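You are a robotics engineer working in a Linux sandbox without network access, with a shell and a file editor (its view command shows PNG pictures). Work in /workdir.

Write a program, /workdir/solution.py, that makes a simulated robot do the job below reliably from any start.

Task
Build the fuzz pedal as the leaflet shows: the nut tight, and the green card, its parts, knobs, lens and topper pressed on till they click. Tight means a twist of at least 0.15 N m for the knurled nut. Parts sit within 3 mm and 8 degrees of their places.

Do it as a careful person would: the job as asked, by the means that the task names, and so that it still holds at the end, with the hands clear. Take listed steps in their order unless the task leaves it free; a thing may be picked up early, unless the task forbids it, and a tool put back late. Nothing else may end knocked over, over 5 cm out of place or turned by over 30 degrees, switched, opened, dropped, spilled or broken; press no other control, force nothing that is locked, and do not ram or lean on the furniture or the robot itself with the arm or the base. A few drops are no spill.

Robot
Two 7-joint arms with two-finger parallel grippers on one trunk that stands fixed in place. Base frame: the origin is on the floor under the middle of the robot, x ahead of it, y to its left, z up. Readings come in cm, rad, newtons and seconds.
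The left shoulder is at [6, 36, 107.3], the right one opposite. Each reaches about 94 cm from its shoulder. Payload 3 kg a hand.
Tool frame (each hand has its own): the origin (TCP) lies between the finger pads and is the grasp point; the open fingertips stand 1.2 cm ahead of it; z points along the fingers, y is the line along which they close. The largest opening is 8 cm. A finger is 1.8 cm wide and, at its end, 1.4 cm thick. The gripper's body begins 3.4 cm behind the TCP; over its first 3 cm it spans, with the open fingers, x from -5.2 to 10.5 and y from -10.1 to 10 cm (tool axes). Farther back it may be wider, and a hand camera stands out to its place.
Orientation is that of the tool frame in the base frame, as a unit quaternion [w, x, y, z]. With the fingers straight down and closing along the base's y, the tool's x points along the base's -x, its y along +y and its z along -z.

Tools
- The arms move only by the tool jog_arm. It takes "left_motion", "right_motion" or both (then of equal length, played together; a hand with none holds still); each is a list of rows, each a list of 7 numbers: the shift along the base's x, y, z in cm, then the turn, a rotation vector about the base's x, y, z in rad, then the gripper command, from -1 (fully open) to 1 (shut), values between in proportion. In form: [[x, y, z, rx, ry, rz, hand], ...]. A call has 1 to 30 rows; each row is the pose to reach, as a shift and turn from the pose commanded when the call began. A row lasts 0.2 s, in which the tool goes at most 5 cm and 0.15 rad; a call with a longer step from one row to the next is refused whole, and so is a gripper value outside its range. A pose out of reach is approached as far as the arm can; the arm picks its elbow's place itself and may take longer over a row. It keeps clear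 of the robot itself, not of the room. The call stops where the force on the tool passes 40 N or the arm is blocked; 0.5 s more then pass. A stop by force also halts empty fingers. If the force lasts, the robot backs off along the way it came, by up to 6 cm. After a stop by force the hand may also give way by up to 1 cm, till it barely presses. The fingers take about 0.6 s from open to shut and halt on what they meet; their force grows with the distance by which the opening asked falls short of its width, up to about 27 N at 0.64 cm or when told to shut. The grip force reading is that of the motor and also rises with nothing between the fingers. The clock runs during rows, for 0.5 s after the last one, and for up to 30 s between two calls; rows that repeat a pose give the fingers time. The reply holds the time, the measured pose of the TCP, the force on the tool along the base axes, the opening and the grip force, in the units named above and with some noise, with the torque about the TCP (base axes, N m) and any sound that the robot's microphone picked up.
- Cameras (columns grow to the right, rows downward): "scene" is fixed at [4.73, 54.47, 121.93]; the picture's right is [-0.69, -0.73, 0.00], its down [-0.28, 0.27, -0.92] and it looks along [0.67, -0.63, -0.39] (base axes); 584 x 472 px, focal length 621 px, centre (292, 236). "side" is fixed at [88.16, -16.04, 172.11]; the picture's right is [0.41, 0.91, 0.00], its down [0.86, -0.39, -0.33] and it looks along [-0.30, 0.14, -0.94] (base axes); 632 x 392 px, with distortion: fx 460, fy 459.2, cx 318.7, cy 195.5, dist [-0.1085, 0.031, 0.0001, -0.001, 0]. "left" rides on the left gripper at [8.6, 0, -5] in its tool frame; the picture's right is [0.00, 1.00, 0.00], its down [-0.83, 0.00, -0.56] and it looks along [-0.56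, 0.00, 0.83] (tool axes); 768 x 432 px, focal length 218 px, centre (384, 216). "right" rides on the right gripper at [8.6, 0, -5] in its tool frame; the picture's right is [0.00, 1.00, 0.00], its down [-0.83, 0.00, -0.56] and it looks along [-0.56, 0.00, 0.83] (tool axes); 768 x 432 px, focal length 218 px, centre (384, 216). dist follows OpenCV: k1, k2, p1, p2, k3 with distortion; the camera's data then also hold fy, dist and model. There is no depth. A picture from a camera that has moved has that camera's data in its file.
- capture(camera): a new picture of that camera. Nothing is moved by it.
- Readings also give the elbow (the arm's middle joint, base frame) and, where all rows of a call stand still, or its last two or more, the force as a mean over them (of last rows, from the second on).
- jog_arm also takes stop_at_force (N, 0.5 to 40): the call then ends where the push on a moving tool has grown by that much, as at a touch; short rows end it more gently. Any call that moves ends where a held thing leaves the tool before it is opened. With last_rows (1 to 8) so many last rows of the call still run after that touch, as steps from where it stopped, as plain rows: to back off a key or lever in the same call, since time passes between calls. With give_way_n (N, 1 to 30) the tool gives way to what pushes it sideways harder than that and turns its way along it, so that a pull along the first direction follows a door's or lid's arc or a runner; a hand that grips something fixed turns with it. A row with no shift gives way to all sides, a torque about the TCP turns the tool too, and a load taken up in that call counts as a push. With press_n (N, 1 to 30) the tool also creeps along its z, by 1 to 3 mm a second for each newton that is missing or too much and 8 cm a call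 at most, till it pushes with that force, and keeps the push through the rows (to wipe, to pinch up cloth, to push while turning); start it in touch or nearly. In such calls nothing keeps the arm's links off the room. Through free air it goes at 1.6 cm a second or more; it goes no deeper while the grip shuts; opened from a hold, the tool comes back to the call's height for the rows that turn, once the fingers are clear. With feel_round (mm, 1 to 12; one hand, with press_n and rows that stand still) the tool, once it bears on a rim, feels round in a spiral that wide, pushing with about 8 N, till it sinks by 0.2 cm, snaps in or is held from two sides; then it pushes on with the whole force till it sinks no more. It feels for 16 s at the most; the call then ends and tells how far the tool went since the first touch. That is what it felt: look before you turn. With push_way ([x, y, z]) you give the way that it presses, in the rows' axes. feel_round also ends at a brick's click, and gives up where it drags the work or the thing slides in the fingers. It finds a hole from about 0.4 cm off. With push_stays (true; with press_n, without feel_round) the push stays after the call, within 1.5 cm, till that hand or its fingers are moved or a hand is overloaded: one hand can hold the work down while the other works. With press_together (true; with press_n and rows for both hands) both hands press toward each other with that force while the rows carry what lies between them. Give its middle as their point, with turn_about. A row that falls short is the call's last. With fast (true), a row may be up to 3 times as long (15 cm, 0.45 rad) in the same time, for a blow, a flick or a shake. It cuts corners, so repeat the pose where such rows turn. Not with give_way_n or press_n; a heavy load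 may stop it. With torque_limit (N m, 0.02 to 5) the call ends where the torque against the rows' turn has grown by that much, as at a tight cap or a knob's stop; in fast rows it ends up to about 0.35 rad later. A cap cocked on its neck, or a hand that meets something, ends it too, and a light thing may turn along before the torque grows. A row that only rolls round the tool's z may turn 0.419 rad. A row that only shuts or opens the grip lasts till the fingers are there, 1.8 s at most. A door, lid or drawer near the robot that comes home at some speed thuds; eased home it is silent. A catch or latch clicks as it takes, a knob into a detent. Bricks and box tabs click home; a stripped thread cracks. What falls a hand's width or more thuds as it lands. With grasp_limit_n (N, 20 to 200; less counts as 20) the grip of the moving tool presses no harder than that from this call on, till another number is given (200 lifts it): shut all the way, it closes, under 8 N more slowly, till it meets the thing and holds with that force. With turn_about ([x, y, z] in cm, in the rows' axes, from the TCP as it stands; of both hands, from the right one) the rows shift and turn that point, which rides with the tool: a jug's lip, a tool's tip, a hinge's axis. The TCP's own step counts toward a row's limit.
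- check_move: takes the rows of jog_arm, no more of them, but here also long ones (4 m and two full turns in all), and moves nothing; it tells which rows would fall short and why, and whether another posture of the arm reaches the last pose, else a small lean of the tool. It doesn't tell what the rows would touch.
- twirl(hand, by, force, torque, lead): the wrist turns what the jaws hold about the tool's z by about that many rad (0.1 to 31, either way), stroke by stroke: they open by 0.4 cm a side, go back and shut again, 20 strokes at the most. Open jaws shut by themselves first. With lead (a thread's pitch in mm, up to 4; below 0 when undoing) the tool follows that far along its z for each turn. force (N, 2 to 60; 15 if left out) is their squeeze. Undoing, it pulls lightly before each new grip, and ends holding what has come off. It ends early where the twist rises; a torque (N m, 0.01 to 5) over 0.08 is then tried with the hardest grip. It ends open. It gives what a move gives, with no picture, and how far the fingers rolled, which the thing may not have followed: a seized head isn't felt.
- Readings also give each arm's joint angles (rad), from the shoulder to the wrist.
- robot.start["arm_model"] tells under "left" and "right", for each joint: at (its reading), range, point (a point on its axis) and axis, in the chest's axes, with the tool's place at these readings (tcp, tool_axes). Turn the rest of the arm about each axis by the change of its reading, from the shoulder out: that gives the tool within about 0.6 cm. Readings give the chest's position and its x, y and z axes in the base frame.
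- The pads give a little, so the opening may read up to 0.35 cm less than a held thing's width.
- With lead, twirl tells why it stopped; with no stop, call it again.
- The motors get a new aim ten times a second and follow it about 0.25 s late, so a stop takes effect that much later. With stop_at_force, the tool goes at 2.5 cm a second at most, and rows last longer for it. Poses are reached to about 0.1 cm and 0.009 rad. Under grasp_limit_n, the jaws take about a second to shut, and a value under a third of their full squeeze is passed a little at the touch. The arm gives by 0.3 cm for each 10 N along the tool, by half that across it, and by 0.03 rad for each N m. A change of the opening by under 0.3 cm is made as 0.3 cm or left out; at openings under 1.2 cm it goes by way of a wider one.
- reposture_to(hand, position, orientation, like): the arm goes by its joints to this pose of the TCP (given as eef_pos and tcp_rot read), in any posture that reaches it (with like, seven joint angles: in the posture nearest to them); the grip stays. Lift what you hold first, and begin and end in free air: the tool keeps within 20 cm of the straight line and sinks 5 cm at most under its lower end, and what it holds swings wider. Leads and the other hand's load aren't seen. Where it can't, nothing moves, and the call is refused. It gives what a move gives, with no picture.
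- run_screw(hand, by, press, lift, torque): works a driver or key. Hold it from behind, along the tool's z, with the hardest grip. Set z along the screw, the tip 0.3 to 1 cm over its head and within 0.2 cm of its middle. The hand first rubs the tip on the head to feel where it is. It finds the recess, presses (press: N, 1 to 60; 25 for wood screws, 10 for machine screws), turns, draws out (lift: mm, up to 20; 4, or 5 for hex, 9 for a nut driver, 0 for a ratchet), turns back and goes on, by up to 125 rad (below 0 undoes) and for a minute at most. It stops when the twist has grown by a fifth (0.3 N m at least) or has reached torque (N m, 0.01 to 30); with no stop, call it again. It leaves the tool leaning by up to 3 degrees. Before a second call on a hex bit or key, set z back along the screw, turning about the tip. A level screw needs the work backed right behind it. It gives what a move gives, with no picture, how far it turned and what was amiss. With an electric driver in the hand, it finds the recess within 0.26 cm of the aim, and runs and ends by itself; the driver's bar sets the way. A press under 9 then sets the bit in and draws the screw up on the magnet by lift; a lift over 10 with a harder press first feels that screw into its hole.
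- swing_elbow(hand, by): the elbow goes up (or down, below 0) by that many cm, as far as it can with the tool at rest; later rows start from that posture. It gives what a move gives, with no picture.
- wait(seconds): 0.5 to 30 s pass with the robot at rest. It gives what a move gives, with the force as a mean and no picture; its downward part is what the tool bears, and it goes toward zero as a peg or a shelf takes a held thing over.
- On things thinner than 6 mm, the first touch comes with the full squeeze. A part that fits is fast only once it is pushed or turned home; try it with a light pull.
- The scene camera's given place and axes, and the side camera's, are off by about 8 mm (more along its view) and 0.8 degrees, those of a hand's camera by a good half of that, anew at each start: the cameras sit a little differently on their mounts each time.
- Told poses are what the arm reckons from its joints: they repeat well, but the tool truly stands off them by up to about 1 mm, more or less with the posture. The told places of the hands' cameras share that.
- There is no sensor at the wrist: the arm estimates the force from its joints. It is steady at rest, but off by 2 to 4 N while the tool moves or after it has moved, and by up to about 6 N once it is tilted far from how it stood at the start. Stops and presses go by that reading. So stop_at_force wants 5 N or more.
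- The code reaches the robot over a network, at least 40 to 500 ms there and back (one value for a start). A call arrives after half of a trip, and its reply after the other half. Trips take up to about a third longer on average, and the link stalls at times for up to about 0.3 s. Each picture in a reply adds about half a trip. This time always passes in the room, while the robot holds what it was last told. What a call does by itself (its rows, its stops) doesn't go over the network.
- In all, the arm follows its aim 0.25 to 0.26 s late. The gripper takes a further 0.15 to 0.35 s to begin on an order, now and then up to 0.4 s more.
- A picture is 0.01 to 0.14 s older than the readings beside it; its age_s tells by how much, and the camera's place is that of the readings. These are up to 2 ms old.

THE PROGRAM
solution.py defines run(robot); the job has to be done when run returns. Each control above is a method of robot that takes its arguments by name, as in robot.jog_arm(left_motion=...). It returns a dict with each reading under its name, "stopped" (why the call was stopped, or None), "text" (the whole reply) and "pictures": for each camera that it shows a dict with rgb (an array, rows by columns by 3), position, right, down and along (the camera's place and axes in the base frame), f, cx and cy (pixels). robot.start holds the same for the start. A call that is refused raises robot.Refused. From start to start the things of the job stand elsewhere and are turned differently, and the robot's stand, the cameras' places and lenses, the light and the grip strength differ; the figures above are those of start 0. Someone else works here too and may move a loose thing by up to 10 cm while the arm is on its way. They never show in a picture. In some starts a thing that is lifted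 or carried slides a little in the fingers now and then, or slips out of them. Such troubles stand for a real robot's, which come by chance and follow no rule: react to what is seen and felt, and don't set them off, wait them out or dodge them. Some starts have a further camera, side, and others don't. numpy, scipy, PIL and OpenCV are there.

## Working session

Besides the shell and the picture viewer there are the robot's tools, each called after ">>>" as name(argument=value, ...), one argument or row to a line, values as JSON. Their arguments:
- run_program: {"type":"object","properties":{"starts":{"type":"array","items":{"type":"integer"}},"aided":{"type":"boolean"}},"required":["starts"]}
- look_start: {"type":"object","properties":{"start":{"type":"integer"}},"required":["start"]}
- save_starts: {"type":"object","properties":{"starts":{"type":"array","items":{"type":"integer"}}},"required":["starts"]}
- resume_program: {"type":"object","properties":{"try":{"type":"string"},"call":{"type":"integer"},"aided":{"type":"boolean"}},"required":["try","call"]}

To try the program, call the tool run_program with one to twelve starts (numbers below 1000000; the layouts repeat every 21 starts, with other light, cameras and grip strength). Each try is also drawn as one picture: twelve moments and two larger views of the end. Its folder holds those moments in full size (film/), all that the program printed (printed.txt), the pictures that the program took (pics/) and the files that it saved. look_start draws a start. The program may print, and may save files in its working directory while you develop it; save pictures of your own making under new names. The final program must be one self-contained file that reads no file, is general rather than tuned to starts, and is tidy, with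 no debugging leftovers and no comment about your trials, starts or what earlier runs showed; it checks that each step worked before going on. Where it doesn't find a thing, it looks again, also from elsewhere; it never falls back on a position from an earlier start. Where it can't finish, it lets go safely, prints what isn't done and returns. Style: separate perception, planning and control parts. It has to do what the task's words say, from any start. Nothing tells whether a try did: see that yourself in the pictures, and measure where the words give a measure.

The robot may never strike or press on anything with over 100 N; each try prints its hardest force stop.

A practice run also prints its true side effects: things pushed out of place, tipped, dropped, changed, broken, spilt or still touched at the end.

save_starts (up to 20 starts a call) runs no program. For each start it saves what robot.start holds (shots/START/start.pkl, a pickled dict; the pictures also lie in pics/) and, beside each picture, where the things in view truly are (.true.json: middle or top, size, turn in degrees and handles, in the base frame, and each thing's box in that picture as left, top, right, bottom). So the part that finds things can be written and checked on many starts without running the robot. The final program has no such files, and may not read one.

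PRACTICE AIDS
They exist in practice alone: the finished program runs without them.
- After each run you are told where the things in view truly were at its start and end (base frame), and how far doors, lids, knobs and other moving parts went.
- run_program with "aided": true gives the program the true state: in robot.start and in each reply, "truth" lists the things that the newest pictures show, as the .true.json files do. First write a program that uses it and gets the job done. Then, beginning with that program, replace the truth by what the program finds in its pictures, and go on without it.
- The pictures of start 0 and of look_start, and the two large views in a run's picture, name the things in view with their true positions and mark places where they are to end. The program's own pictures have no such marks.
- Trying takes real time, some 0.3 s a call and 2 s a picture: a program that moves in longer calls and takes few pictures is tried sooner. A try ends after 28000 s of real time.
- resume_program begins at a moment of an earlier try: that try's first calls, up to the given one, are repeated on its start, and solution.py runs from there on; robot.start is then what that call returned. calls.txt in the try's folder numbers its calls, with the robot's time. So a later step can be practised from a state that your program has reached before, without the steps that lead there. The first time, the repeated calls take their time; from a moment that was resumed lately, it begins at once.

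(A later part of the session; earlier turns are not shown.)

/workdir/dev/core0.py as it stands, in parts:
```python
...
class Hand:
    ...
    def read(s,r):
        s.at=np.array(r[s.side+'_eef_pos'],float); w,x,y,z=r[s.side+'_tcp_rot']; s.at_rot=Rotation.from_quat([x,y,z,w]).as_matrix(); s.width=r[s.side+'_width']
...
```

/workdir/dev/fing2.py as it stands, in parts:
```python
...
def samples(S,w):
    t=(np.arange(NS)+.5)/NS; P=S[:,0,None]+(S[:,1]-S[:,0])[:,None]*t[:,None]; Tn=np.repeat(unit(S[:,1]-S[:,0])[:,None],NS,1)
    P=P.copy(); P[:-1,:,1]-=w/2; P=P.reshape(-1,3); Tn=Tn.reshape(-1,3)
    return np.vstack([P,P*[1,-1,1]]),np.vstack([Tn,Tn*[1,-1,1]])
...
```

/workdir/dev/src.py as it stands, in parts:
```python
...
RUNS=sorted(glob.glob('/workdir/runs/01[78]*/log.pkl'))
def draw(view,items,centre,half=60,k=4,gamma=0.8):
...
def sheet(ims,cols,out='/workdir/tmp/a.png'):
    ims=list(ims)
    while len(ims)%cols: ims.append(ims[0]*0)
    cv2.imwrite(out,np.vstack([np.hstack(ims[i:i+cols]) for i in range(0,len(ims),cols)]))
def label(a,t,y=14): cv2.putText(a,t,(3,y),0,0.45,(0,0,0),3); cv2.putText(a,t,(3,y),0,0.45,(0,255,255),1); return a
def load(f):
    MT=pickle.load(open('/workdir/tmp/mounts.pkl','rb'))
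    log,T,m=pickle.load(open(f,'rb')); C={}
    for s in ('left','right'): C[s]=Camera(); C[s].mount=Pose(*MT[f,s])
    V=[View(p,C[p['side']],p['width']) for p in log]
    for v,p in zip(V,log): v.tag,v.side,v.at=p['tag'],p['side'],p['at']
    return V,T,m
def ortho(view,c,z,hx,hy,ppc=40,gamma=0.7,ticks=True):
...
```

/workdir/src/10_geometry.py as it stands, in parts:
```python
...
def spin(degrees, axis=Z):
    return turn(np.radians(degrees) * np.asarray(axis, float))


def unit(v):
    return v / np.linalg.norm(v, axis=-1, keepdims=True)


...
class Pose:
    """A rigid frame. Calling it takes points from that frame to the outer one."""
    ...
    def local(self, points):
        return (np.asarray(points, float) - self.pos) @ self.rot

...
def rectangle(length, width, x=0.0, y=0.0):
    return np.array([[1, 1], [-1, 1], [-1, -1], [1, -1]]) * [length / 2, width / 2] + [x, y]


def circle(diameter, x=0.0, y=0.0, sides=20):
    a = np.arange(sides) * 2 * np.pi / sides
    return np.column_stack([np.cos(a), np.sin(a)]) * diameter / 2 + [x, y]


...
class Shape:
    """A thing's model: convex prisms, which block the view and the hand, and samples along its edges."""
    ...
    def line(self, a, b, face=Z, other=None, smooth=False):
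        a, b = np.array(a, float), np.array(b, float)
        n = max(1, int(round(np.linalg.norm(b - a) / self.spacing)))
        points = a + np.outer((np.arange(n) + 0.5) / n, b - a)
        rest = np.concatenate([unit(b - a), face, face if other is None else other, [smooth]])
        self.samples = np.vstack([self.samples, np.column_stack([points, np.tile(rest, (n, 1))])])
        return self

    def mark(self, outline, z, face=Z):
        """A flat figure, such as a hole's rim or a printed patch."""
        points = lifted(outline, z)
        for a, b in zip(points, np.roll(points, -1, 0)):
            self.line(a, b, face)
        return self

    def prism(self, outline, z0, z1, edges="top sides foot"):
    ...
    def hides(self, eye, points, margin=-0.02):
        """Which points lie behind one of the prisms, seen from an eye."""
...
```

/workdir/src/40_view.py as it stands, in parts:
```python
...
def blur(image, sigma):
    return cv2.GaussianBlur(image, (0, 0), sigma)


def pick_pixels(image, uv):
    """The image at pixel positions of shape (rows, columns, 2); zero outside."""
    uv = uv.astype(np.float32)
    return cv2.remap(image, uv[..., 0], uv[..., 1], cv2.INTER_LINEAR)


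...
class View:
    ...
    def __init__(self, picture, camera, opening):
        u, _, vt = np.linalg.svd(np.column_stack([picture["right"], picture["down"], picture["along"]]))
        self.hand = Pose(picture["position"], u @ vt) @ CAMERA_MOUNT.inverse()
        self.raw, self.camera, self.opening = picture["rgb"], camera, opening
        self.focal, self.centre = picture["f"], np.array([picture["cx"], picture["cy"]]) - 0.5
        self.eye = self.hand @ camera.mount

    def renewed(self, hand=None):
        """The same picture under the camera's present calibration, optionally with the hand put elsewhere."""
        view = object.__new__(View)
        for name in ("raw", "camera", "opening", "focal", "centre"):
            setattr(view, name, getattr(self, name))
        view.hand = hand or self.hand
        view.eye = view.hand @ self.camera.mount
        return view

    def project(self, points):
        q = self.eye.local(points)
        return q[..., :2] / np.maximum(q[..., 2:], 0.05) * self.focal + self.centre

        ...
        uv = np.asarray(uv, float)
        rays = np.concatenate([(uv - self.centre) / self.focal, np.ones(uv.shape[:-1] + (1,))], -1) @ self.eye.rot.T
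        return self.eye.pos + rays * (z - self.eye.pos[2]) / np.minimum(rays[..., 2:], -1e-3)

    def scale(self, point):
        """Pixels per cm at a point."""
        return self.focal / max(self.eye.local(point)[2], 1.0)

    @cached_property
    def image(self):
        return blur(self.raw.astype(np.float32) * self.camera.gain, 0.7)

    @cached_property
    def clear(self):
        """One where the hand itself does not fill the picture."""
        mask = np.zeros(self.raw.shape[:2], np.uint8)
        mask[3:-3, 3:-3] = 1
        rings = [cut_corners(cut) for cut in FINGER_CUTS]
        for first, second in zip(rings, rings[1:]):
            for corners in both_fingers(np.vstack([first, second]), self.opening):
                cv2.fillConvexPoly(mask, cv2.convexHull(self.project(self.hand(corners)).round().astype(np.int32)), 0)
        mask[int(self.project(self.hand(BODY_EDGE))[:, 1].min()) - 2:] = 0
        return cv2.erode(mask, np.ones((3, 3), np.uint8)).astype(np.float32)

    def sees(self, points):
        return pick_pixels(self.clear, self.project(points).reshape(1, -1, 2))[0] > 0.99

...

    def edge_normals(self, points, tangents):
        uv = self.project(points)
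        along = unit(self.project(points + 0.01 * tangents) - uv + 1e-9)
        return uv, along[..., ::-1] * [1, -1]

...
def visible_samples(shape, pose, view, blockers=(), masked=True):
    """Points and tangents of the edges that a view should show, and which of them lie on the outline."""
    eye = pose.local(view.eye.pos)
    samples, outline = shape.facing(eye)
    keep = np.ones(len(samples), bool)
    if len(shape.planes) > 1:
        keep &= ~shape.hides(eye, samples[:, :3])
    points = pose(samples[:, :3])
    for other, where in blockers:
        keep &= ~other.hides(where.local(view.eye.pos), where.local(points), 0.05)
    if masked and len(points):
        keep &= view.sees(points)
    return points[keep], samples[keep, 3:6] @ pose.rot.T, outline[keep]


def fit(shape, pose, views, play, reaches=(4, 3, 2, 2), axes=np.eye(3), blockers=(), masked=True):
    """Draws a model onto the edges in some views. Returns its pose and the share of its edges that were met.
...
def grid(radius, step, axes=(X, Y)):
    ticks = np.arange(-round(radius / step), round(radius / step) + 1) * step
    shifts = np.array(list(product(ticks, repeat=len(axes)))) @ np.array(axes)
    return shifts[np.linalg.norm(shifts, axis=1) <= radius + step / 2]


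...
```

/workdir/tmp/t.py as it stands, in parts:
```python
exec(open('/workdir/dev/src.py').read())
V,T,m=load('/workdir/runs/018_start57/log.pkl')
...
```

View /workdir/tmp/a.png

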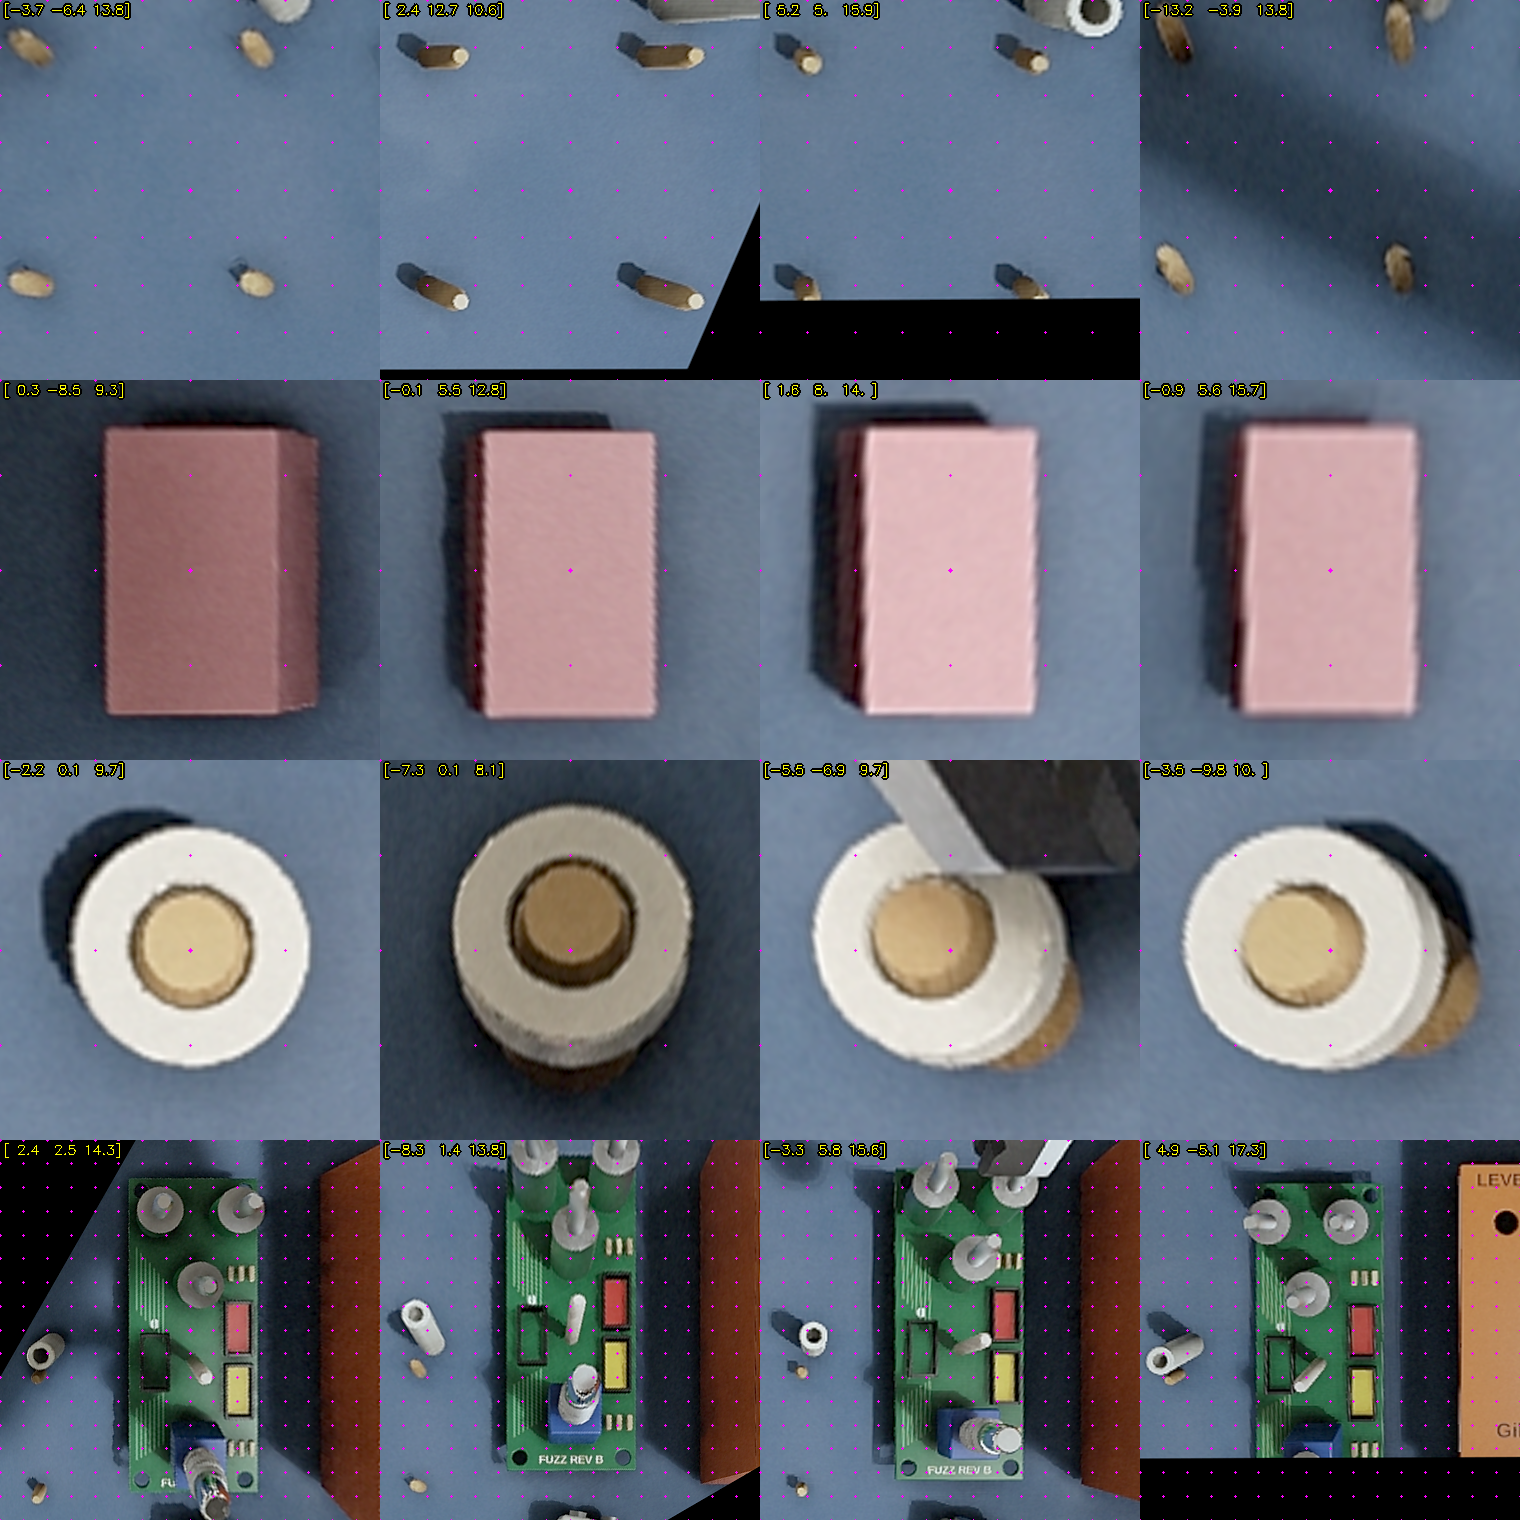

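```bash
cd /workdir && cat > src/30_kit.py <<'E'
# ---------------------------------------------------------------------------
# Models of the kit. The pedal's x runs from the switch to the pots; its heights count from the mat.
# ---------------------------------------------------------------------------

TABLE_Z, MAT_Z = 75.0, 76.0
MAT_SIZE = np.array([22.0, 65.6])
POSTS = [(5.6, -2.0), (5.6, 2.0), (-5.6, -2.0), (-5.6, 2.0)]
POTS = [(4.6, -1.4), (4.6, 1.4), (2.0, 0.0)]
LAMP, SWITCH = (-1.0, 0.0), (-4.2, 0.0)
SOCKETS = {"yellow capacitor": (-2.09, -1.73), "red capacitor": (0.32, -1.73), "chip": (-1.0, 1.54)}
WASHER_PEG = (5.8, -21.5)
PLATE_Z, CARD_Z, COVER_Z = 0.3, 2.2, 4.0


class Kind:
    """A sort of part. Its frame lies in its middle; x is its length or pointer, z is up once it is fitted."""

    def __init__(self, name, size, tint, count=1, round_=False, keyed=False, either_way_up=False):
        self.name, self.size, self.tint, self.count = name, np.array(size, float), tint, count
        self.round, self.keyed, self.either_way_up = round_, keyed, either_way_up
        self.half = self.size[2] / 2
        self.radius = np.linalg.norm(self.size[1:] if round_ else self.size) / 2
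        self.outline = circle(size[0], sides=16) if round_ else rectangle(*size[:2])
        self.shape = Shape(0.16 * max(self.size) ** 0.5)
        self.probes = {}
        self.skin = self.surface(self.outline, -self.half, self.half, 0.2)[:, :3]

    @staticmethod
    def surface(outline, z0, z1, spacing, inner=0.0):
        """Points, with their normals, spread over a prism; the ends are left open within a share inner of the rim."""
        middle, points = outline.mean(0), []
        for a, b in zip(outline, np.roll(outline, -1, 0)):
            wall = unit(np.append((b - a)[::-1] * [1, -1], 0))
            for p in np.linspace(a, b, 2 + int(np.linalg.norm(b - a) / spacing))[:-1]:
                points += [[*p, z, *wall] for z in np.linspace(z0, z1, 2 + int((z1 - z0) / spacing))]
                points += [[*(middle + share * (p - middle)), z, 0, 0, side]
                           for share in (max(inner, 0.35), max(inner, 0.7)) for z, side in ((z0, -1), (z1, 1))]
        return np.unique(np.round(points, 4), axis=0)

    def solid(self, edges="top sides foot"):
        self.shape.prism(self.outline, -self.half, self.half, edges)
        return self

    def paint(self, tint, points, normal=None):
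        """Spots whose colour is known; each row is a point and, unless one is given for all, its normal."""
        rows = np.array(points, float)
        self.probes[tint] = rows if normal is None else np.column_stack([rows, np.tile(normal, (len(rows), 1))])
        return self

    def painted(self, inner=0.0, ends_only=False):
        spots = self.surface(self.outline * 0.75, -0.65 * self.half, 0.65 * self.half, max(self.size) / 2, inner)
        spots = spots[spots[:, 5] != 0] if ends_only else spots
        spots[:, :3] += spots[:, 3:] * (self.size / 2 * [0.25, 0.25, 0.35])
        return self.paint(self.tint, spots)

    def bored(self, diameter, through=False):
        self.shape.mark(circle(diameter, sides=12), -self.half, -Z)
        if through:
            self.shape.mark(circle(diameter, sides=12), self.half)
        return self


def make_knob():
    kind = Kind("knob", (1.88, 1.88, 1.5), "black", 3, round_=True, keyed=True).solid().painted()
    kind.shape.mark(rectangle(0.7, 0.2, 0.5), kind.half)
    spots = kind.probes["black"]
    kind.probes["black"] = spots[(spots[:, 5] < 1) | (spots[:, 0] < 0) | (np.abs(spots[:, 1]) > 0.35)]
    return kind.paint("light", [[x, 0, kind.half] for x in (0.35, 0.5, 0.65)], Z)


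def make_chip():
    kind = Kind("chip", (1.96, 0.8, 0.8), "black", keyed=True).solid(edges="")
    body = Shape(0.2).prism(rectangle(1.96, 0.68), 0.02, 0.4)
    kind.shape.samples = body.mark(circle(0.34, 0.7, sides=8), 0.4).samples
    for x, side in product(np.linspace(-0.76, 0.76, 7), (-1, 1)):
        kind.shape.line([x, 0.39 * side, -0.35], [x, 0.39 * side, -0.05], Y * side)
    spots = kind.surface(rectangle(1.0, 0.3, -0.25), 0.2, 0.2, 0.4)
    spots[:, :3] += spots[:, 3:] * [0.23, 0.19, 0.2]
    return kind.paint("black", spots).paint("light", [[0.7, 0, 0.4]], Z)


def make_battery():
    kind = Kind("battery", (4.65, 2.6, 1.74), "navy", keyed=True, either_way_up=True).solid()
    kind.shape.samples = np.vstack([kind.shape.samples, Shape(0.3).prism(rectangle(3.4, 2.6, -0.625), -0.87, 0.87).samples])
    kind.shape.samples = kind.shape.samples[(np.arange(len(kind.shape.samples)) < len(kind.shape.samples) // 2 + 1)
                                            | (kind.shape.samples[:, 0] > 1.07)]
    for tint, length, x in (("navy", 2.6, -0.625), ("light", 0.6, 1.7)):
        spots = kind.surface(rectangle(length, 2.1, x), -0.5, 0.5, 1.2, inner=1.0)
        spots[:, :3] += spots[:, 3:] * [0.35, 0.25, 0.37]
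        kind.paint(tint, spots[spots[:, 3] * x >= 0])
    return kind


KINDS = {kind.name: kind for kind in [
    Kind("spacer", (0.98, 0.98, 1.9), "light", 4, round_=True, either_way_up=True).solid().bored(0.56, True).painted(1.0),
    make_battery(),
    Kind("yellow capacitor", (1.8, 0.8, 1.2), "yellow").solid().painted(),
    Kind("red capacitor", (1.8, 0.8, 1.2), "red").solid().painted(),
    make_chip(),
    Kind("washer", (2.4, 2.4, 0.3), "light", round_=True, either_way_up=True).solid().bored(1.3, True).painted(1.0, True),
    Kind("nut", (2.6, 2.6, 0.8), "light", round_=True, either_way_up=True).solid().bored(1.25, True).painted(1.0, True),
    make_knob(),
    Kind("topper", (2.3, 2.3, 1.1), "green", round_=True).solid().painted(),
    Kind("lens", (1.3, 1.3, 1.1), "red", round_=True).solid().painted()]}


def make_mat():
    shape = Shape(1.0).prism(rectangle(*MAT_SIZE), TABLE_Z - MAT_Z, 0, "top")
    shape.prism(rectangle(3.0, 1.8, 6.2, -8.5), 0, 0.6, "").prism(circle(1.8, *WASHER_PEG), 0, 0.9, "")
    for x, y in product((-1.8, -6.6), (25.5, 30.1)):
        shape.prism(circle(0.4, x, y, 8), 0, 0.75, "")
    return shape


def make_nest():
    """The wooden frame with the pedal's base in it."""
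    shape = Shape().prism(rectangle(14.7, 7.5), 0, PLATE_Z, "top").mark(rectangle(13.06, 5.86), PLATE_Z)
    for post in POSTS:
        shape.prism(circle(0.47, *post, 12), PLATE_Z, 2.7, "sides")
    for x in (-2.0, 2.0):
        shape.prism(rectangle(1.55, 3.2, x), PLATE_Z, 0.95, "")
    for x, y in product((-3.7, 3.7), (-2.6, 2.6)):
        shape.prism(rectangle(1.8, 0.2, x, y), PLATE_Z, 0.75, "")
    return shape


def make_card():
    """The green card, from its underside."""
    shape = Shape(0.2).prism(rectangle(12.2, 5.0), 0, 0.16, "top")
    for post in POSTS:
        shape.mark(circle(0.59, *post, 10), 0.16)
    for pot in POTS:
        shape.prism(circle(1.63, *pot), 0.16, 1.6, "top").prism(circle(0.59, *pot, 12), 1.6, 2.9, "sides")
    for name, socket in SOCKETS.items():
        shape.prism(rectangle(2.3 if name == "chip" else 2.05, 1.09, *socket), 0.16, 0.5, "top")
    shape.prism(circle(0.51, *LAMP, 12), 0.16, 2.7, "sides").prism(rectangle(1.78, 1.78, *SWITCH), 0.16, 1.59, "top")
    return shape.prism(circle(1.21, *SWITCH), 1.6, 3.0, "sides").prism(circle(0.87, *SWITCH), 3.0, 3.78, "top")


def make_cover():
    """The cover, from its lower rim."""
    shape = Shape().prism(rectangle(13.0, 5.8), 0, 3.7)
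    for place, diameter in [(pot, 0.78) for pot in POTS] + [(LAMP, 0.66), (SWITCH, 1.35)]:
        shape.mark(circle(diameter, *place, 12), 3.7)
    return shape


MAT, NEST, CARD, COVER = make_mat(), make_nest(), make_card(), make_cover()
E
cat > src/35_relief.py <<'E'
class Relief:
    """A height map of a rectangle of the bench. Nothing is taken to be hollow below."""

    def __init__(self, centre, reach, cell):
        self.corner, self.cell = np.asarray(centre)[:2] - reach, cell
        rows, columns = np.round(2 * np.broadcast_to(reach, 2) / cell).astype(int) + 1
        self.x = self.corner[0] + cell * np.arange(rows)[:, None]
        self.y = self.corner[1] + cell * np.arange(columns)[None, :]
        self.heights = np.full((rows, columns), TABLE_Z, np.float32)

    def add(self, shape, pose):
        for corners in shape.corners:
            points = pose(corners)
            cells = (points[:, :2] - self.corner) / self.cell
            low = np.maximum(np.floor(cells.min(0)).astype(int), 0)
            high = np.maximum(np.ceil(cells.max(0)).astype(int) + 1, 0)
            patch = self.heights[low[0]:high[0], low[1]:high[1]]
            if patch.size:
                inside = np.zeros(patch.shape, np.uint8)
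                cv2.fillConvexPoly(inside, cv2.convexHull(np.round((cells - low)[:, ::-1] * 16).astype(np.int32)), 1, shift=4)
                np.maximum(patch, inside * np.float32(points[:, 2].max()), out=patch)
        return self

    def widened(self, margin):
        size = 2 * round(margin / self.cell) + 1
        return cv2.dilate(self.heights, cv2.getStructuringElement(cv2.MORPH_ELLIPSE, (size, size)))

    def at(self, points, heights=None):
        cells = ((points[..., :2] - self.corner) / self.cell + 0.5).astype(np.int32)
        rows, columns = self.heights.shape
        heights = self.heights if heights is None else heights
        return heights[np.clip(cells[..., 0], 0, rows - 1), np.clip(cells[..., 1], 0, columns - 1)]
E
cat > src/45_match.py <<'E'
def ramp(x, low, high):
    return np.clip((x - low) / (high - low), 0, 1)


def tint_map(image, name):
    """How much each pixel of a colour-balanced image looks like a named colour, in light or in shade."""
    r, g, b = cv2.split(image)
    top = np.maximum(np.maximum(r, g), b)
    scale = top + 0.06
    plain = 1 - ramp((top - np.minimum(np.minimum(r, g), b)) / scale, 0.2, 0.36)
    return {"red": lambda: ramp((r - g - 1.2 * np.abs(g - b)) / scale, 0.2, 0.4),
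            "orange": lambda: ramp(np.minimum(r - g, 1.6 * (g - b)) / scale, 0.18, 0.3),
            "yellow": lambda: ramp((g - b - 1.2 * np.abs(r - g)) / scale, 0.15, 0.35),
            "green": lambda: ramp((g - np.maximum(r, b)) / scale, 0.08, 0.22),
            "blue": lambda: ramp(np.minimum(b - g, 1.5 * (g - r)) / scale, 0.05, 0.14),
            "navy": lambda: ramp((g - r) / scale, 0.2, 0.32) * ramp((b - g) / scale, 0.05, 0.15),
            "black": lambda: (1 - ramp(top, 0.36, 0.5)) * (1 - ramp(np.abs(b - r) / scale, 0.2, 0.36)),
            "light": lambda: plain * ramp(top, 0.22, 0.42)}[name]()


def balance_colours(camera, views):
    """Scales the camera's colours so that the well-lit grey bench reads one in each of them."""
    pixels = np.vstack([view.raw[view.clear > 0][::23] for view in views]).astype(np.float32)
    pixels = pixels[(np.ptp(pixels, axis=1) < 0.25 * pixels.max(1)) & (pixels.max(1) < 252)]
    camera.gain = 1 / np.median(pixels[pixels.sum(1) > np.percentile(pixels.sum(1), 45)], axis=0)


class Thing:
    """A loose part as it was last seen."""

    def __init__(self, kind, pose, score=0.0):
        self.kind, self.pose, self.score = kind, pose, score


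def resting_turns(kind):
    """The ways a part may lie on a level top."""
    def around(rot, span):
        return [spin(yaw) @ rot for yaw in range(0, span, 15)]

    full = 360 if kind.keyed else 180
    if kind.round:
        turns = around(np.eye(3), 360) if kind.keyed else [np.eye(3)]
        if kind.keyed:
            turns.append(spin(180, X))
            return turns + [rot for roll in (0, 90, 180, 270) for rot in around(spin(90, Y) @ spin(roll), 360)]
        return turns + (around(spin(90, Y), 180) if kind.size[2] > 0.4 * kind.size[0] else [])
    rolls = (0, 90, 180, 270) if kind.keyed and not kind.either_way_up else (0, 90)
    turns = [rot for roll in rolls for rot in around(spin(roll, X), full)]
    return turns if kind.keyed else turns + around(spin(90, Y), 180)


def resting_heights(kind, turns, places, ground):
    """The height of the part's middle, for each way of lying and each place."""
    heights = []
    for rot in turns:
        skin = kind.skin @ rot.T
        skin = skin[skin[:, 2] < skin[:, 2].min() + 1.2]
        skin = skin[np.argsort(skin[:, 2])][::1 + len(skin) // 80]
        inset = skin[:, :2] * (1 - 0.17 / np.maximum(np.linalg.norm(skin[:, :2], axis=1, keepdims=True), 0.17))
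        heights.append((ground.at(places[:, None, :2] + inset) - skin[:, 2]).max(1))
    return np.array(heights)


def likeness(kind, turns, middles, views, blockers=(), soft=False):
    """Scores poses of a part against some views; middles holds a row of positions for each of the turns."""
    turns = np.array(turns)
    anchors = middles[:, middles.shape[1] // 2][:, None]
    sums = {}

    def turned(vectors):
        return np.einsum("rij,nj->rni", turns, vectors)

    def in_sight(view, points):
        flat = points.reshape(-1, 3)
        hidden = ~view.sees(flat)
        for shape, pose in blockers:
            hidden |= shape.hides(pose.local(view.eye.pos), pose.local(flat), -0.12)
        return ~hidden.reshape(points.shape[:2])

    def gather(name, image, uv, weights, moves, direction=None):
        order = np.argsort(-weights, axis=1, kind="stable")[:, :max(1, (weights > 0).sum(1).max())]
        rows = np.arange(len(turns))[:, None]
        values = pick_pixels(image, uv[rows, order].astype(np.float32)[:, None] + moves[:, :, None])
        weights = weights[rows, order].astype(np.float32)
        if direction is None:
            total = np.einsum("rsn,rn->rs", values, weights)
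        else:
            total = np.einsum("rsnk,rnk->rs", values, (direction[rows, order] * weights[..., None]).astype(np.float32))
        old = sums.get(name, (0, 0))
        sums[name] = old[0] + total, old[1] + weights.sum(1, keepdims=True)

    s = kind.shape.samples
    points, tangents, first, second = (turned(s[:, i:i + 3]) for i in (0, 3, 6, 9))
    points = points + anchors
    for view in views:
        trust = min(view.scale(anchors[0, 0]), 20) / 20
        moves = (view.project(middles) - view.project(anchors)).astype(np.float32)
        toward = unit(view.eye.pos - points)
        a, b = (first * toward).sum(2), (second * toward).sum(2)
        outline, seen = (a > 0) != (b > 0), in_sight(view, points)
        crease = np.where(s[:, 12] > 0, 0, ramp(np.minimum(a, b), 0.1, 0.4) * np.where((first == second).all(2), 1, 0.5))
        uv, n = view.edge_normals(points, tangents)
        length = np.linalg.norm(view.project(points + 0.01 * tangents) - uv, axis=2) / (0.01 * view.scale(anchors[0, 0]))
        weights = trust * seen * np.minimum(length, 1)
        gather("edges", view.soft_edges if soft else view.edges, uv, weights * np.where(outline, 1, crease), moves,
               np.stack([n[..., 0] ** 2 - n[..., 1] ** 2, 2 * n[..., 0] * n[..., 1]], 2))
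        if kind.tint != "light":
            outward = n * np.sign(((uv - view.project(anchors)) * n).sum(2, keepdims=True))
            gather("beyond", view.tint(kind.tint), uv + 2.5 * outward, weights * outline, moves)
        for tint, probes in kind.probes.items():
            spots = turned(probes[:, :3]) + anchors
            facing = ramp((turned(probes[:, 3:]) * unit(view.eye.pos - spots)).sum(2), 0.15, 0.5)
            gather(tint, view.tint(tint), view.project(spots), trust * facing * in_sight(view, spots), moves)

    def mean(name, prior, doubt):
        total, weight = sums.get(name, (0, 0))
        return (total + prior * doubt) / (weight + doubt)

    marks = sum(0.25 * (mean(tint, 0.4, 0.5) - 0.4) for tint in kind.probes if tint != kind.tint)
    colour = mean(kind.tint, 0.0, 1.0)
    return mean("edges", 0.0, 6.0) * (0.4 + 0.6 * colour) + 0.4 * (colour - 1) - 0.4 * mean("beyond", 0.0, 1.0) + marks


def match_part(kind, near, views, ground, blockers=(), leans=(), radius=0.7):
    """The pose near a point in which a part best explains the views. leans holds tilts to try besides lying flat."""
    flat = resting_turns(kind)
    turns = flat + [lean @ rot for lean in leans for rot in flat[::1 + len(flat) // 60]]
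    places = np.asarray(near) * [1, 1, 0] + grid(radius, 0.14)
    middles = places + resting_heights(kind, turns, places, ground)[..., None] * Z
    scores = likeness(kind, turns, middles, views, blockers, soft=True)
    order = np.argsort(-scores.max(1))
    best = Thing(kind, None, -1.0)
    for i in [i for i in order if i < len(flat)][:5] + [i for i in order if i >= len(flat)][:4]:
        leaning = i >= len(flat)
        play = (0.2, 0.2, 0.15, 10, 10, 10) if leaning else (0.2, 0.2, 0.04, 0, 0, 10)
        pose, _ = fit(kind.shape, Pose(middles[i, scores[i].argmax()], turns[i]), views, play, (3, 2, 2), blockers=blockers)
        score = likeness(kind, [pose.rot], pose.pos[None, None], views, blockers)[0, 0] - 0.025 * leaning
        if score > best.score:
            best = Thing(kind, pose, score)
    return best
E
python - <<'E'
s=open('/workdir/src/40_view.py').read()
s=s.replace('''    """The image at pixel positions of shape (rows, columns, 2); zero outside."""
    uv = uv.astype(np.float32)
    return cv2.remap(image, uv[..., 0], uv[..., 1], cv2.INTER_LINEAR)
''','''    """The image at pixel positions of any shape; zero outside."""
    count, width = uv.size // 2, 1024
    places = np.zeros((count // width + 1, width, 2), np.float32)
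    places.reshape(-1, 2)[:count] = uv.reshape(-1, 2)
    values = cv2.remap(image, places, None, cv2.INTER_LINEAR)
    return values.reshape(-1, *image.shape[2:])[:count].reshape(uv.shape[:-1] + image.shape[2:])
''')
s=s.replace("return pick_pixels(self.clear, self.project(points).reshape(1, -1, 2))[0] > 0.99","return pick_pixels(self.clear, self.project(points)) > 0.99")
s=s.replace('''    def edge_normals(''','''    @cached_property
    def soft_edges(self):
        return 1.3 * blur(self.edges, 1.0)

    def tint(self, name):
        if name not in self.tints:
            self.tints[name] = tint_map(self.image, name)
        return self.tints[name]

    def edge_normals(''')
s=s.replace("        self.eye = self.hand @ camera.mount\n","        self.eye, self.tints = self.hand @ camera.mount, {}\n")
s=s.replace("        view.eye = view.hand @ self.camera.mount\n","        view.eye, view.tints = view.hand @ self.camera.mount, {}\n")
s=s.replace("where.local(points), 0.05)","where.local(points), -0.05)")
open('/workdir/src/40_view.py','w').write(s)
s=open('/workdir/dev/src.py').read()
s=s.replace("    return V,T,m","    for s in C: balance_colours(C[s],[v for v in V if v.side==s and v.tag in('over','survey')])\n    return V,T,m")
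open('/workdir/dev/src.py','w').write(s)
E
cat > dev/t_match.py <<'E'
exec(open('/workdir/dev/src.py').read())
NAME={'board spacer':'spacer','pedal battery':'battery','chip':'chip','switch washer':'washer','knurled nut':'nut','pedal knob':'knob','topper':'topper','lamp lens':'lens'}
def leans_at(p,m,kind):
    d=p[:2]-m[:2]; out=[]
    if np.all(np.abs(d)<MAT_SIZE/2+kind.radius):
        for a in (0,1):
            if abs(d[a])>MAT_SIZE[a]/2-0.4:
                ax=np.cross(Z,np.eye(3)[a]*np.sign(d[a])); out+=[spin(t,ax) for t in (20,38)]
    return out
want=sys.argv[1].split(','); ims=[]; res=[]
for f in RUNS:
    V,T,m=load(f); mat=Pose(m); G=Relief(m,np.array([20,50]),0.05).add(MAT,mat)
    for i,v in enumerate(V):
        if not v.tag.startswith('nadir'): continue
        _,n,x,y=v.tag.split(':')
        if not any(w in n for w in want): continue
        t=min([t for t in T if t['name']==n],key=lambda t:abs(t['centre'][0]-float(x))+abs(t['centre'][1]-float(y)))
        c=np.array(t['centre']); vs=[u for u in V[i:i+2] if u.tag.endswith(v.tag[5:])]
        if n=='film capacitor':
            k=KINDS['red capacitor' if pick_pixels(v.tint('red'),v.project(c))>pick_pixels(v.tint('yellow'),v.project(c)) else 'yellow capacitor']
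        else: k=KINDS[NAME[n]]
        t0=time.time(); th=match_part(k,c+[.2,-.2,0],vs,G,[(MAT,mat)],leans_at(c,m,k),1.6 if n=='topper' else .7); dt=time.time()-t0
        e=th.pose.pos-c; res.append((k.name,th.score,*e,dt))
        s=vs[-1].scale(c); h=int(s*k.radius*1.25)+4
        a=np.hstack([cv2.resize(draw(u,[(k.shape,th.pose)],th.pose.pos,h,130/(2*h)+.01),(130,130)) for u in (vs[0],vs[-1])])
        label(a,f"{f[-10:-8]} s{th.score:.2f} t{th.pose.tilt:.0f}/{t.get('tilt')} {e.round(2)}"); ims.append((k.name,th.score,a))
for n in KINDS:
    r=np.array([x[1:] for x in res if x[0]==n])
    if len(r): print(n,len(r),'score',np.percentile(r[:,0],[0,10,50]).round(2),'err med',np.median(r[:,1:4],0),'max',np.abs(r[:,1:4]).max(0),'t',r[:,4].mean().round(2))
ims.sort(key=lambda x:x[1]); sheet([a for _,_,a in ims[:int(sys.argv[2])]],6)
E
python dev/t_match.py capac,chip,lens 54
```

```text
yellow capacitor 15 score [-0.27  0.08  0.44] err med [-0.025 -0.012  0.001] max [0.236 0.232 0.871] t 0.12
red capacitor 13 score [0.43 0.57 0.66] err med [-0.016 -0.005 -0.012] max [0.102 0.136 0.035] t 0.1
chip 14 score [0.12 0.38 0.48] err med [ 0.013 -0.024  0.008] max [0.239 0.145 0.037] t 0.15
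lens 14 score [0.07 0.57 0.65] err med [-0.014  0.001  0.044] max [0.128 0.128 0.813] t 0.1
```

View /workdir/tmp/a.png

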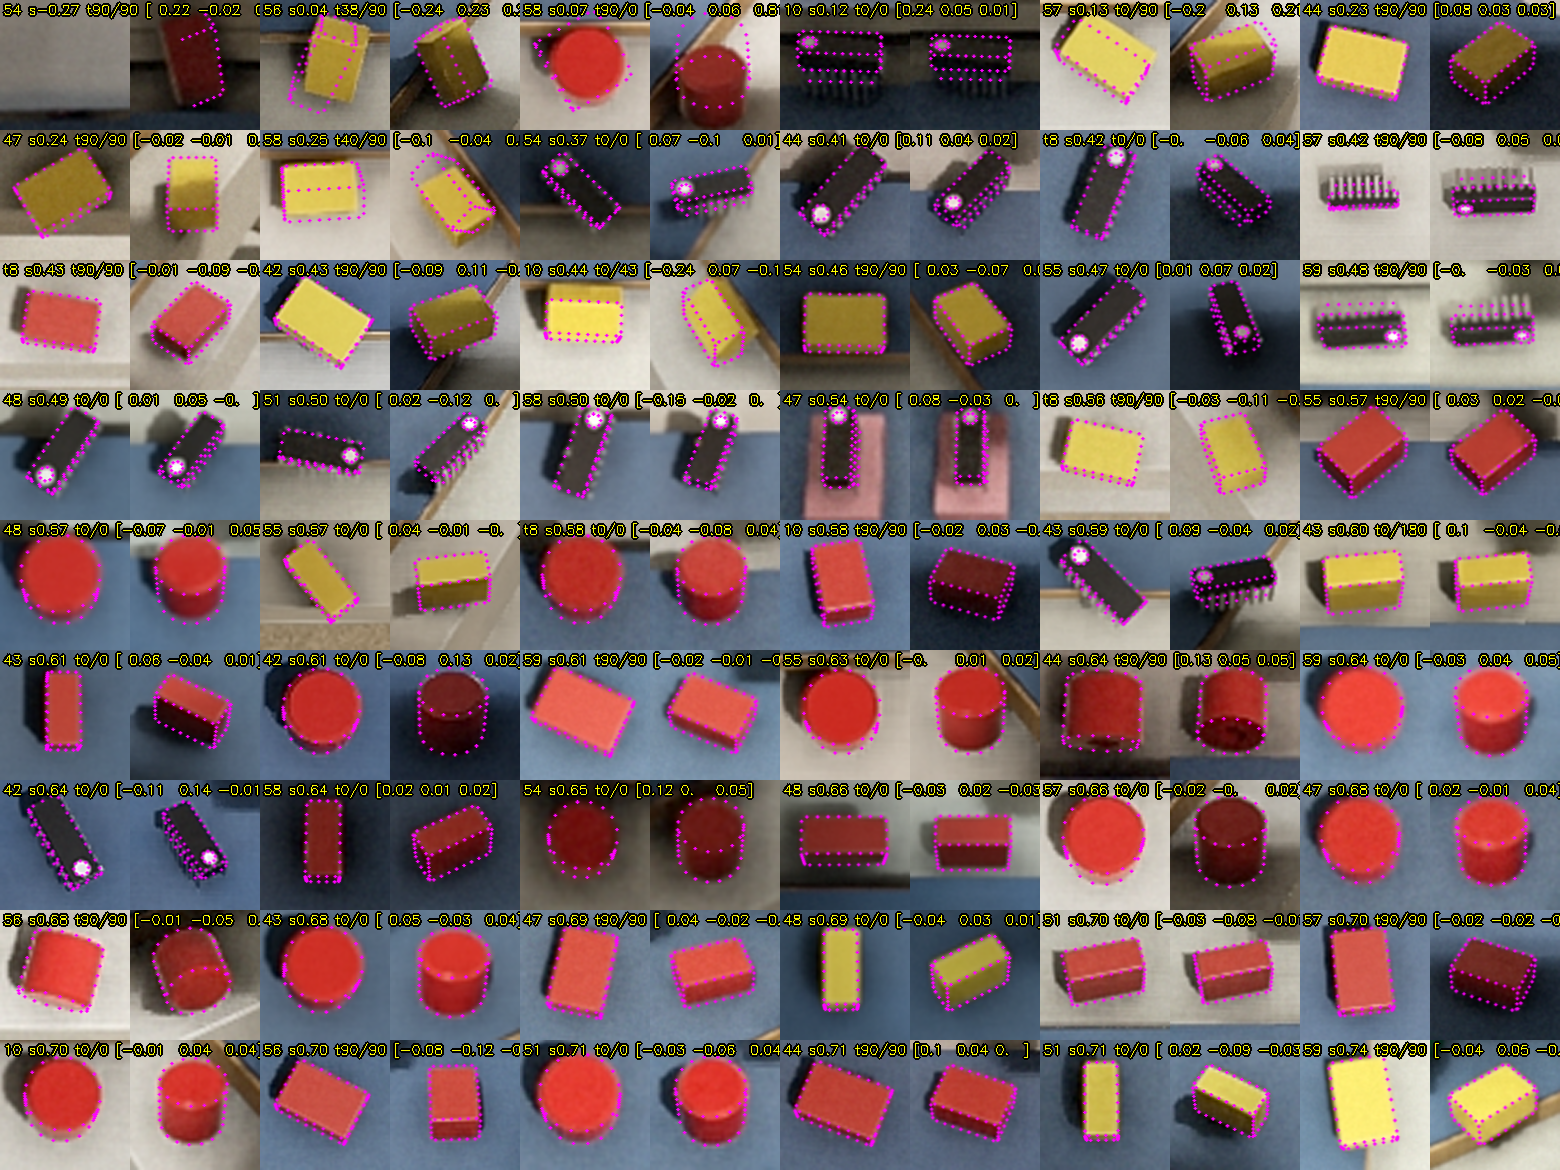

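```bash
cd /workdir && cat > tmp/t.py <<'E'
exec(open('/workdir/dev/src.py').read())
for f in RUNS:
    V,T,m=load(f); out=[]
    vs=[v for v in V if v.tag in('survey','turn')]
    for a,b in (([-11,-30,0],[-11,-3,0]),([-11,3,0],[-11,30,0]),([11,-30,0],[11,-3,0]),([11,3,0],[11,30,0]),([-9,32.8,0],[9,32.8,0]),([-9,-32.8,0],[9,-32.8,0])):
        s=Shape(0.5).line(a,b); ax=0 if a[0]==b[0] else 1
        # blue boundary by direct sampling
        d=np.arange(-2,2,.05); prof=[]
        for v in vs:
            P=s.samples[:,None,:3]+m+np.eye(3)[ax]*d[:,None]*np.sign(a[ax]); ok=v.sees(P).all(1)
            b_=pick_pixels(v.tint('blue'),v.project(P))[ok]; b_=b_[(b_[:,:10].mean(1)>.8)&(b_[:,-10:].mean(1)<.2)]
            prof+=list(b_.sum(1)*.05-2)
        out.append(np.median(prof)+abs(a[ax]))
    print(f[-10:-8],np.round(out,2))
E
python tmp/t.py
```

```text
10 [10.46 10.43 10.45 10.47 33.01 32.92]
t8 [10.46 10.45 10.37 10.39 32.94 33.01]
42 [10.53 10.48 10.39 10.53 33.03 32.81]
43 [10.39 10.36 10.54 10.49 32.87 32.99]
44 [10.41 10.41 10.49 10.5  32.86 32.93]
47 [10.35 10.37 10.38 10.28 33.03 32.89]
48 [10.46 10.46 10.42 10.49 33.02 32.94]
51 [10.38 10.47 10.38 10.37 32.92 32.97]
54 [10.35 10.37 10.51 10.46 32.94 33.04]
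55 [10.41 10.39 10.52 10.56 33.04 32.9 ]
56 [10.48 10.41 10.43 10.53 32.94 33.03]
57 [10.45 10.45 10.46 10.48 33.08 32.93]
58 [10.31 10.61 10.49 10.28 32.96 32.74]
59 [10.41 10.36 10.43 10.53 33.01 32.91]
```

```bash
cd /workdir && sed -i 's/MAT_SIZE = np.array(\[22.0, 65.6\])/MAT_SIZE = np.array([21.0, 66.0])/' src/30_kit.py && cat >> dev/t_match.py <<'E'
pickle.dump(STAT,open(f'/workdir/tmp/stat_{sys.argv[1][:4]}.pkl','wb'))
for (n,tint),L in STAT.items():
    c=np.vstack(L); r,g,b=c.T; top=c.max(1); s=top+.06
    q=lambda x: np.percentile(x,[3,15,50,85,97]).round(2)
    print(f'{n:16s} {tint:6s} top',q(top),'r-g',q((r-g)/s),'g-b',q((g-b)/s))
E
python - <<'E'
s=open('/workdir/dev/t_match.py').read()
s=s.replace("ims=[]; res=[]","ims=[]; res=[]; STAT={}")
s=s.replace("        s=vs[-1].scale(c)","""        if np.linalg.norm(e)<.3 or n=='topper':
            for u in vs+[u for u in V if u.tag=='survey' and u.side==v.side and u.scale(c)>9]:
                for tint,pr in k.probes.items():
                    P=th.pose(pr[:,:3]); ok=((pr[:,3:]@th.pose.rot.T*unit(u.eye.pos-P)).sum(1)>.4)&u.sees(P)&~MAT.hides(mat.local(u.eye.pos),mat.local(P))
                    STAT.setdefault((k.name,tint),[]).append(pick_pixels(u.image,u.project(P[ok])))
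                P=m+grid(2.5,.8)+[0,-14,0]; STAT.setdefault(('mat','blue'),[]).append(pick_pixels(u.image,u.project(P[u.sees(P)])))
        s=vs[-1].scale(c)""")
open('/workdir/dev/t_match.py','w').write(s)
E
python dev/t_match.py capac,chip,lens,knob,nut,topper,washer,spacer,batt 60
```

```text
spacer 56 score [0.35 0.52 0.67] err med [ 0.017 -0.017  0.06 ] max [0.896 0.22  0.17 ] t 0.1
battery 14 score [0.05 0.1  0.2 ] err med [ 0.024 -0.061 -0.034] max [0.259 0.234 0.055] t 0.19
yellow capacitor 15 score [-0.27  0.13  0.5 ] err med [ 0.022 -0.012 -0.004] max [0.252 0.206 0.494] t 0.12
red capacitor 13 score [0.43 0.57 0.64] err med [-0.016 -0.005 -0.012] max [0.102 0.136 0.035] t 0.1
chip 14 score [0.12 0.38 0.48] err med [ 0.013 -0.024  0.011] max [0.239 0.145 0.063] t 0.19
washer 14 score [0.89 0.89 0.98] err med [-0.015 -0.025  0.061] max [0.119 0.123 0.125] t 0.06
nut 14 score [0.62 0.67 0.86] err med [ 0.006  0.006 -0.008] max [0.094 0.11  0.045] t 0.06
knob 42 score [-0.36  0.51  0.7 ] err med [-0.009  0.008  0.033] max [0.796 0.14  0.239] t 0.28
topper 12 score [0.38 0.45 0.51] err med [ 0.037 -0.113 -0.263] max [0.468 1.164 0.275] t 0.11
lens 14 score [0.57 0.59 0.65] err med [-0.01  -0.006  0.042] max [0.135 0.128 0.062] t 0.09
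battery          navy   top [0.14 0.26 0.52 0.61 0.84] r-g [-0.31 -0.28 -0.24 -0.13 -0.04] g-b [-0.34 -0.29 -0.25 -0.15 -0.05]
battery          light  top [0.34 0.6  1.05 1.15 1.22] r-g [-0.02 -0.01 -0.    0.02  0.05] g-b [-0.05 -0.03 -0.02  0.03  0.07]
mat              blue   top [0.19 0.28 0.59 0.7  0.76] r-g [-0.18 -0.17 -0.16 -0.14 -0.11] g-b [-0.26 -0.24 -0.22 -0.2  -0.17]
spacer           light  top [0.29 0.53 0.99 1.21 1.31] r-g [-0.03 -0.01 -0.    0.03  0.06] g-b [-0.04 -0.03 -0.    0.06  0.12]
washer           light  top [0.59 0.86 1.08 1.14 1.19] r-g [-0.01 -0.    0.    0.02  0.05] g-b [-0.03 -0.01 -0.    0.05  0.1 ]
chip             black  top [0.05 0.09 0.15 0.24 0.4 ] r-g [-0.01  0.02  0.05  0.09  0.14] g-b [-0.06 -0.01  0.04  0.09  0.12]
chip             light  top [0.31 0.52 0.92 1.26 1.38] r-g [-0.03 -0.02 -0.    0.03  0.05] g-b [-0.05 -0.04 -0.01  0.04  0.07]
red capacitor    red    top [0.09 0.17 0.54 0.92 0.99] r-g [0.29 0.52 0.62 0.68 0.72] g-b [-0.16 -0.04  0.03  0.05  0.06]
yellow capacitor yellow top [0.14 0.31 0.77 1.01 1.1 ] r-g [0.05 0.09 0.16 0.21 0.47] g-b [0.05 0.35 0.5  0.53 0.55]
nut              light  top [0.55 0.67 0.79 1.01 1.25] r-g [-0.02 -0.01  0.01  0.04  0.05] g-b [-0.05 -0.03  0.01  0.04  0.06]
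knob             black  top [0.02 0.06 0.15 0.27 0.53] r-g [-0.13 -0.05  0.03  0.07  0.11] g-b [-0.22 -0.11  0.01  0.06  0.11]
knob             light  top [0.32 0.55 0.97 1.11 1.2 ] r-g [-0.02 -0.01  0.    0.03  0.06] g-b [-0.04 -0.02 -0.01  0.05  0.09]
lens             red    top [0.14 0.33 0.92 1.02 1.05] r-g [0.29 0.58 0.72 0.78 0.79] g-b [-0.13  0.    0.03  0.04  0.05]
topper           green  top [0.09 0.31 0.52 0.81 1.17] r-g [-0.65 -0.63 -0.59 -0.49 -0.16] g-b [-0.09  0.22  0.4   0.45  0.48]
```

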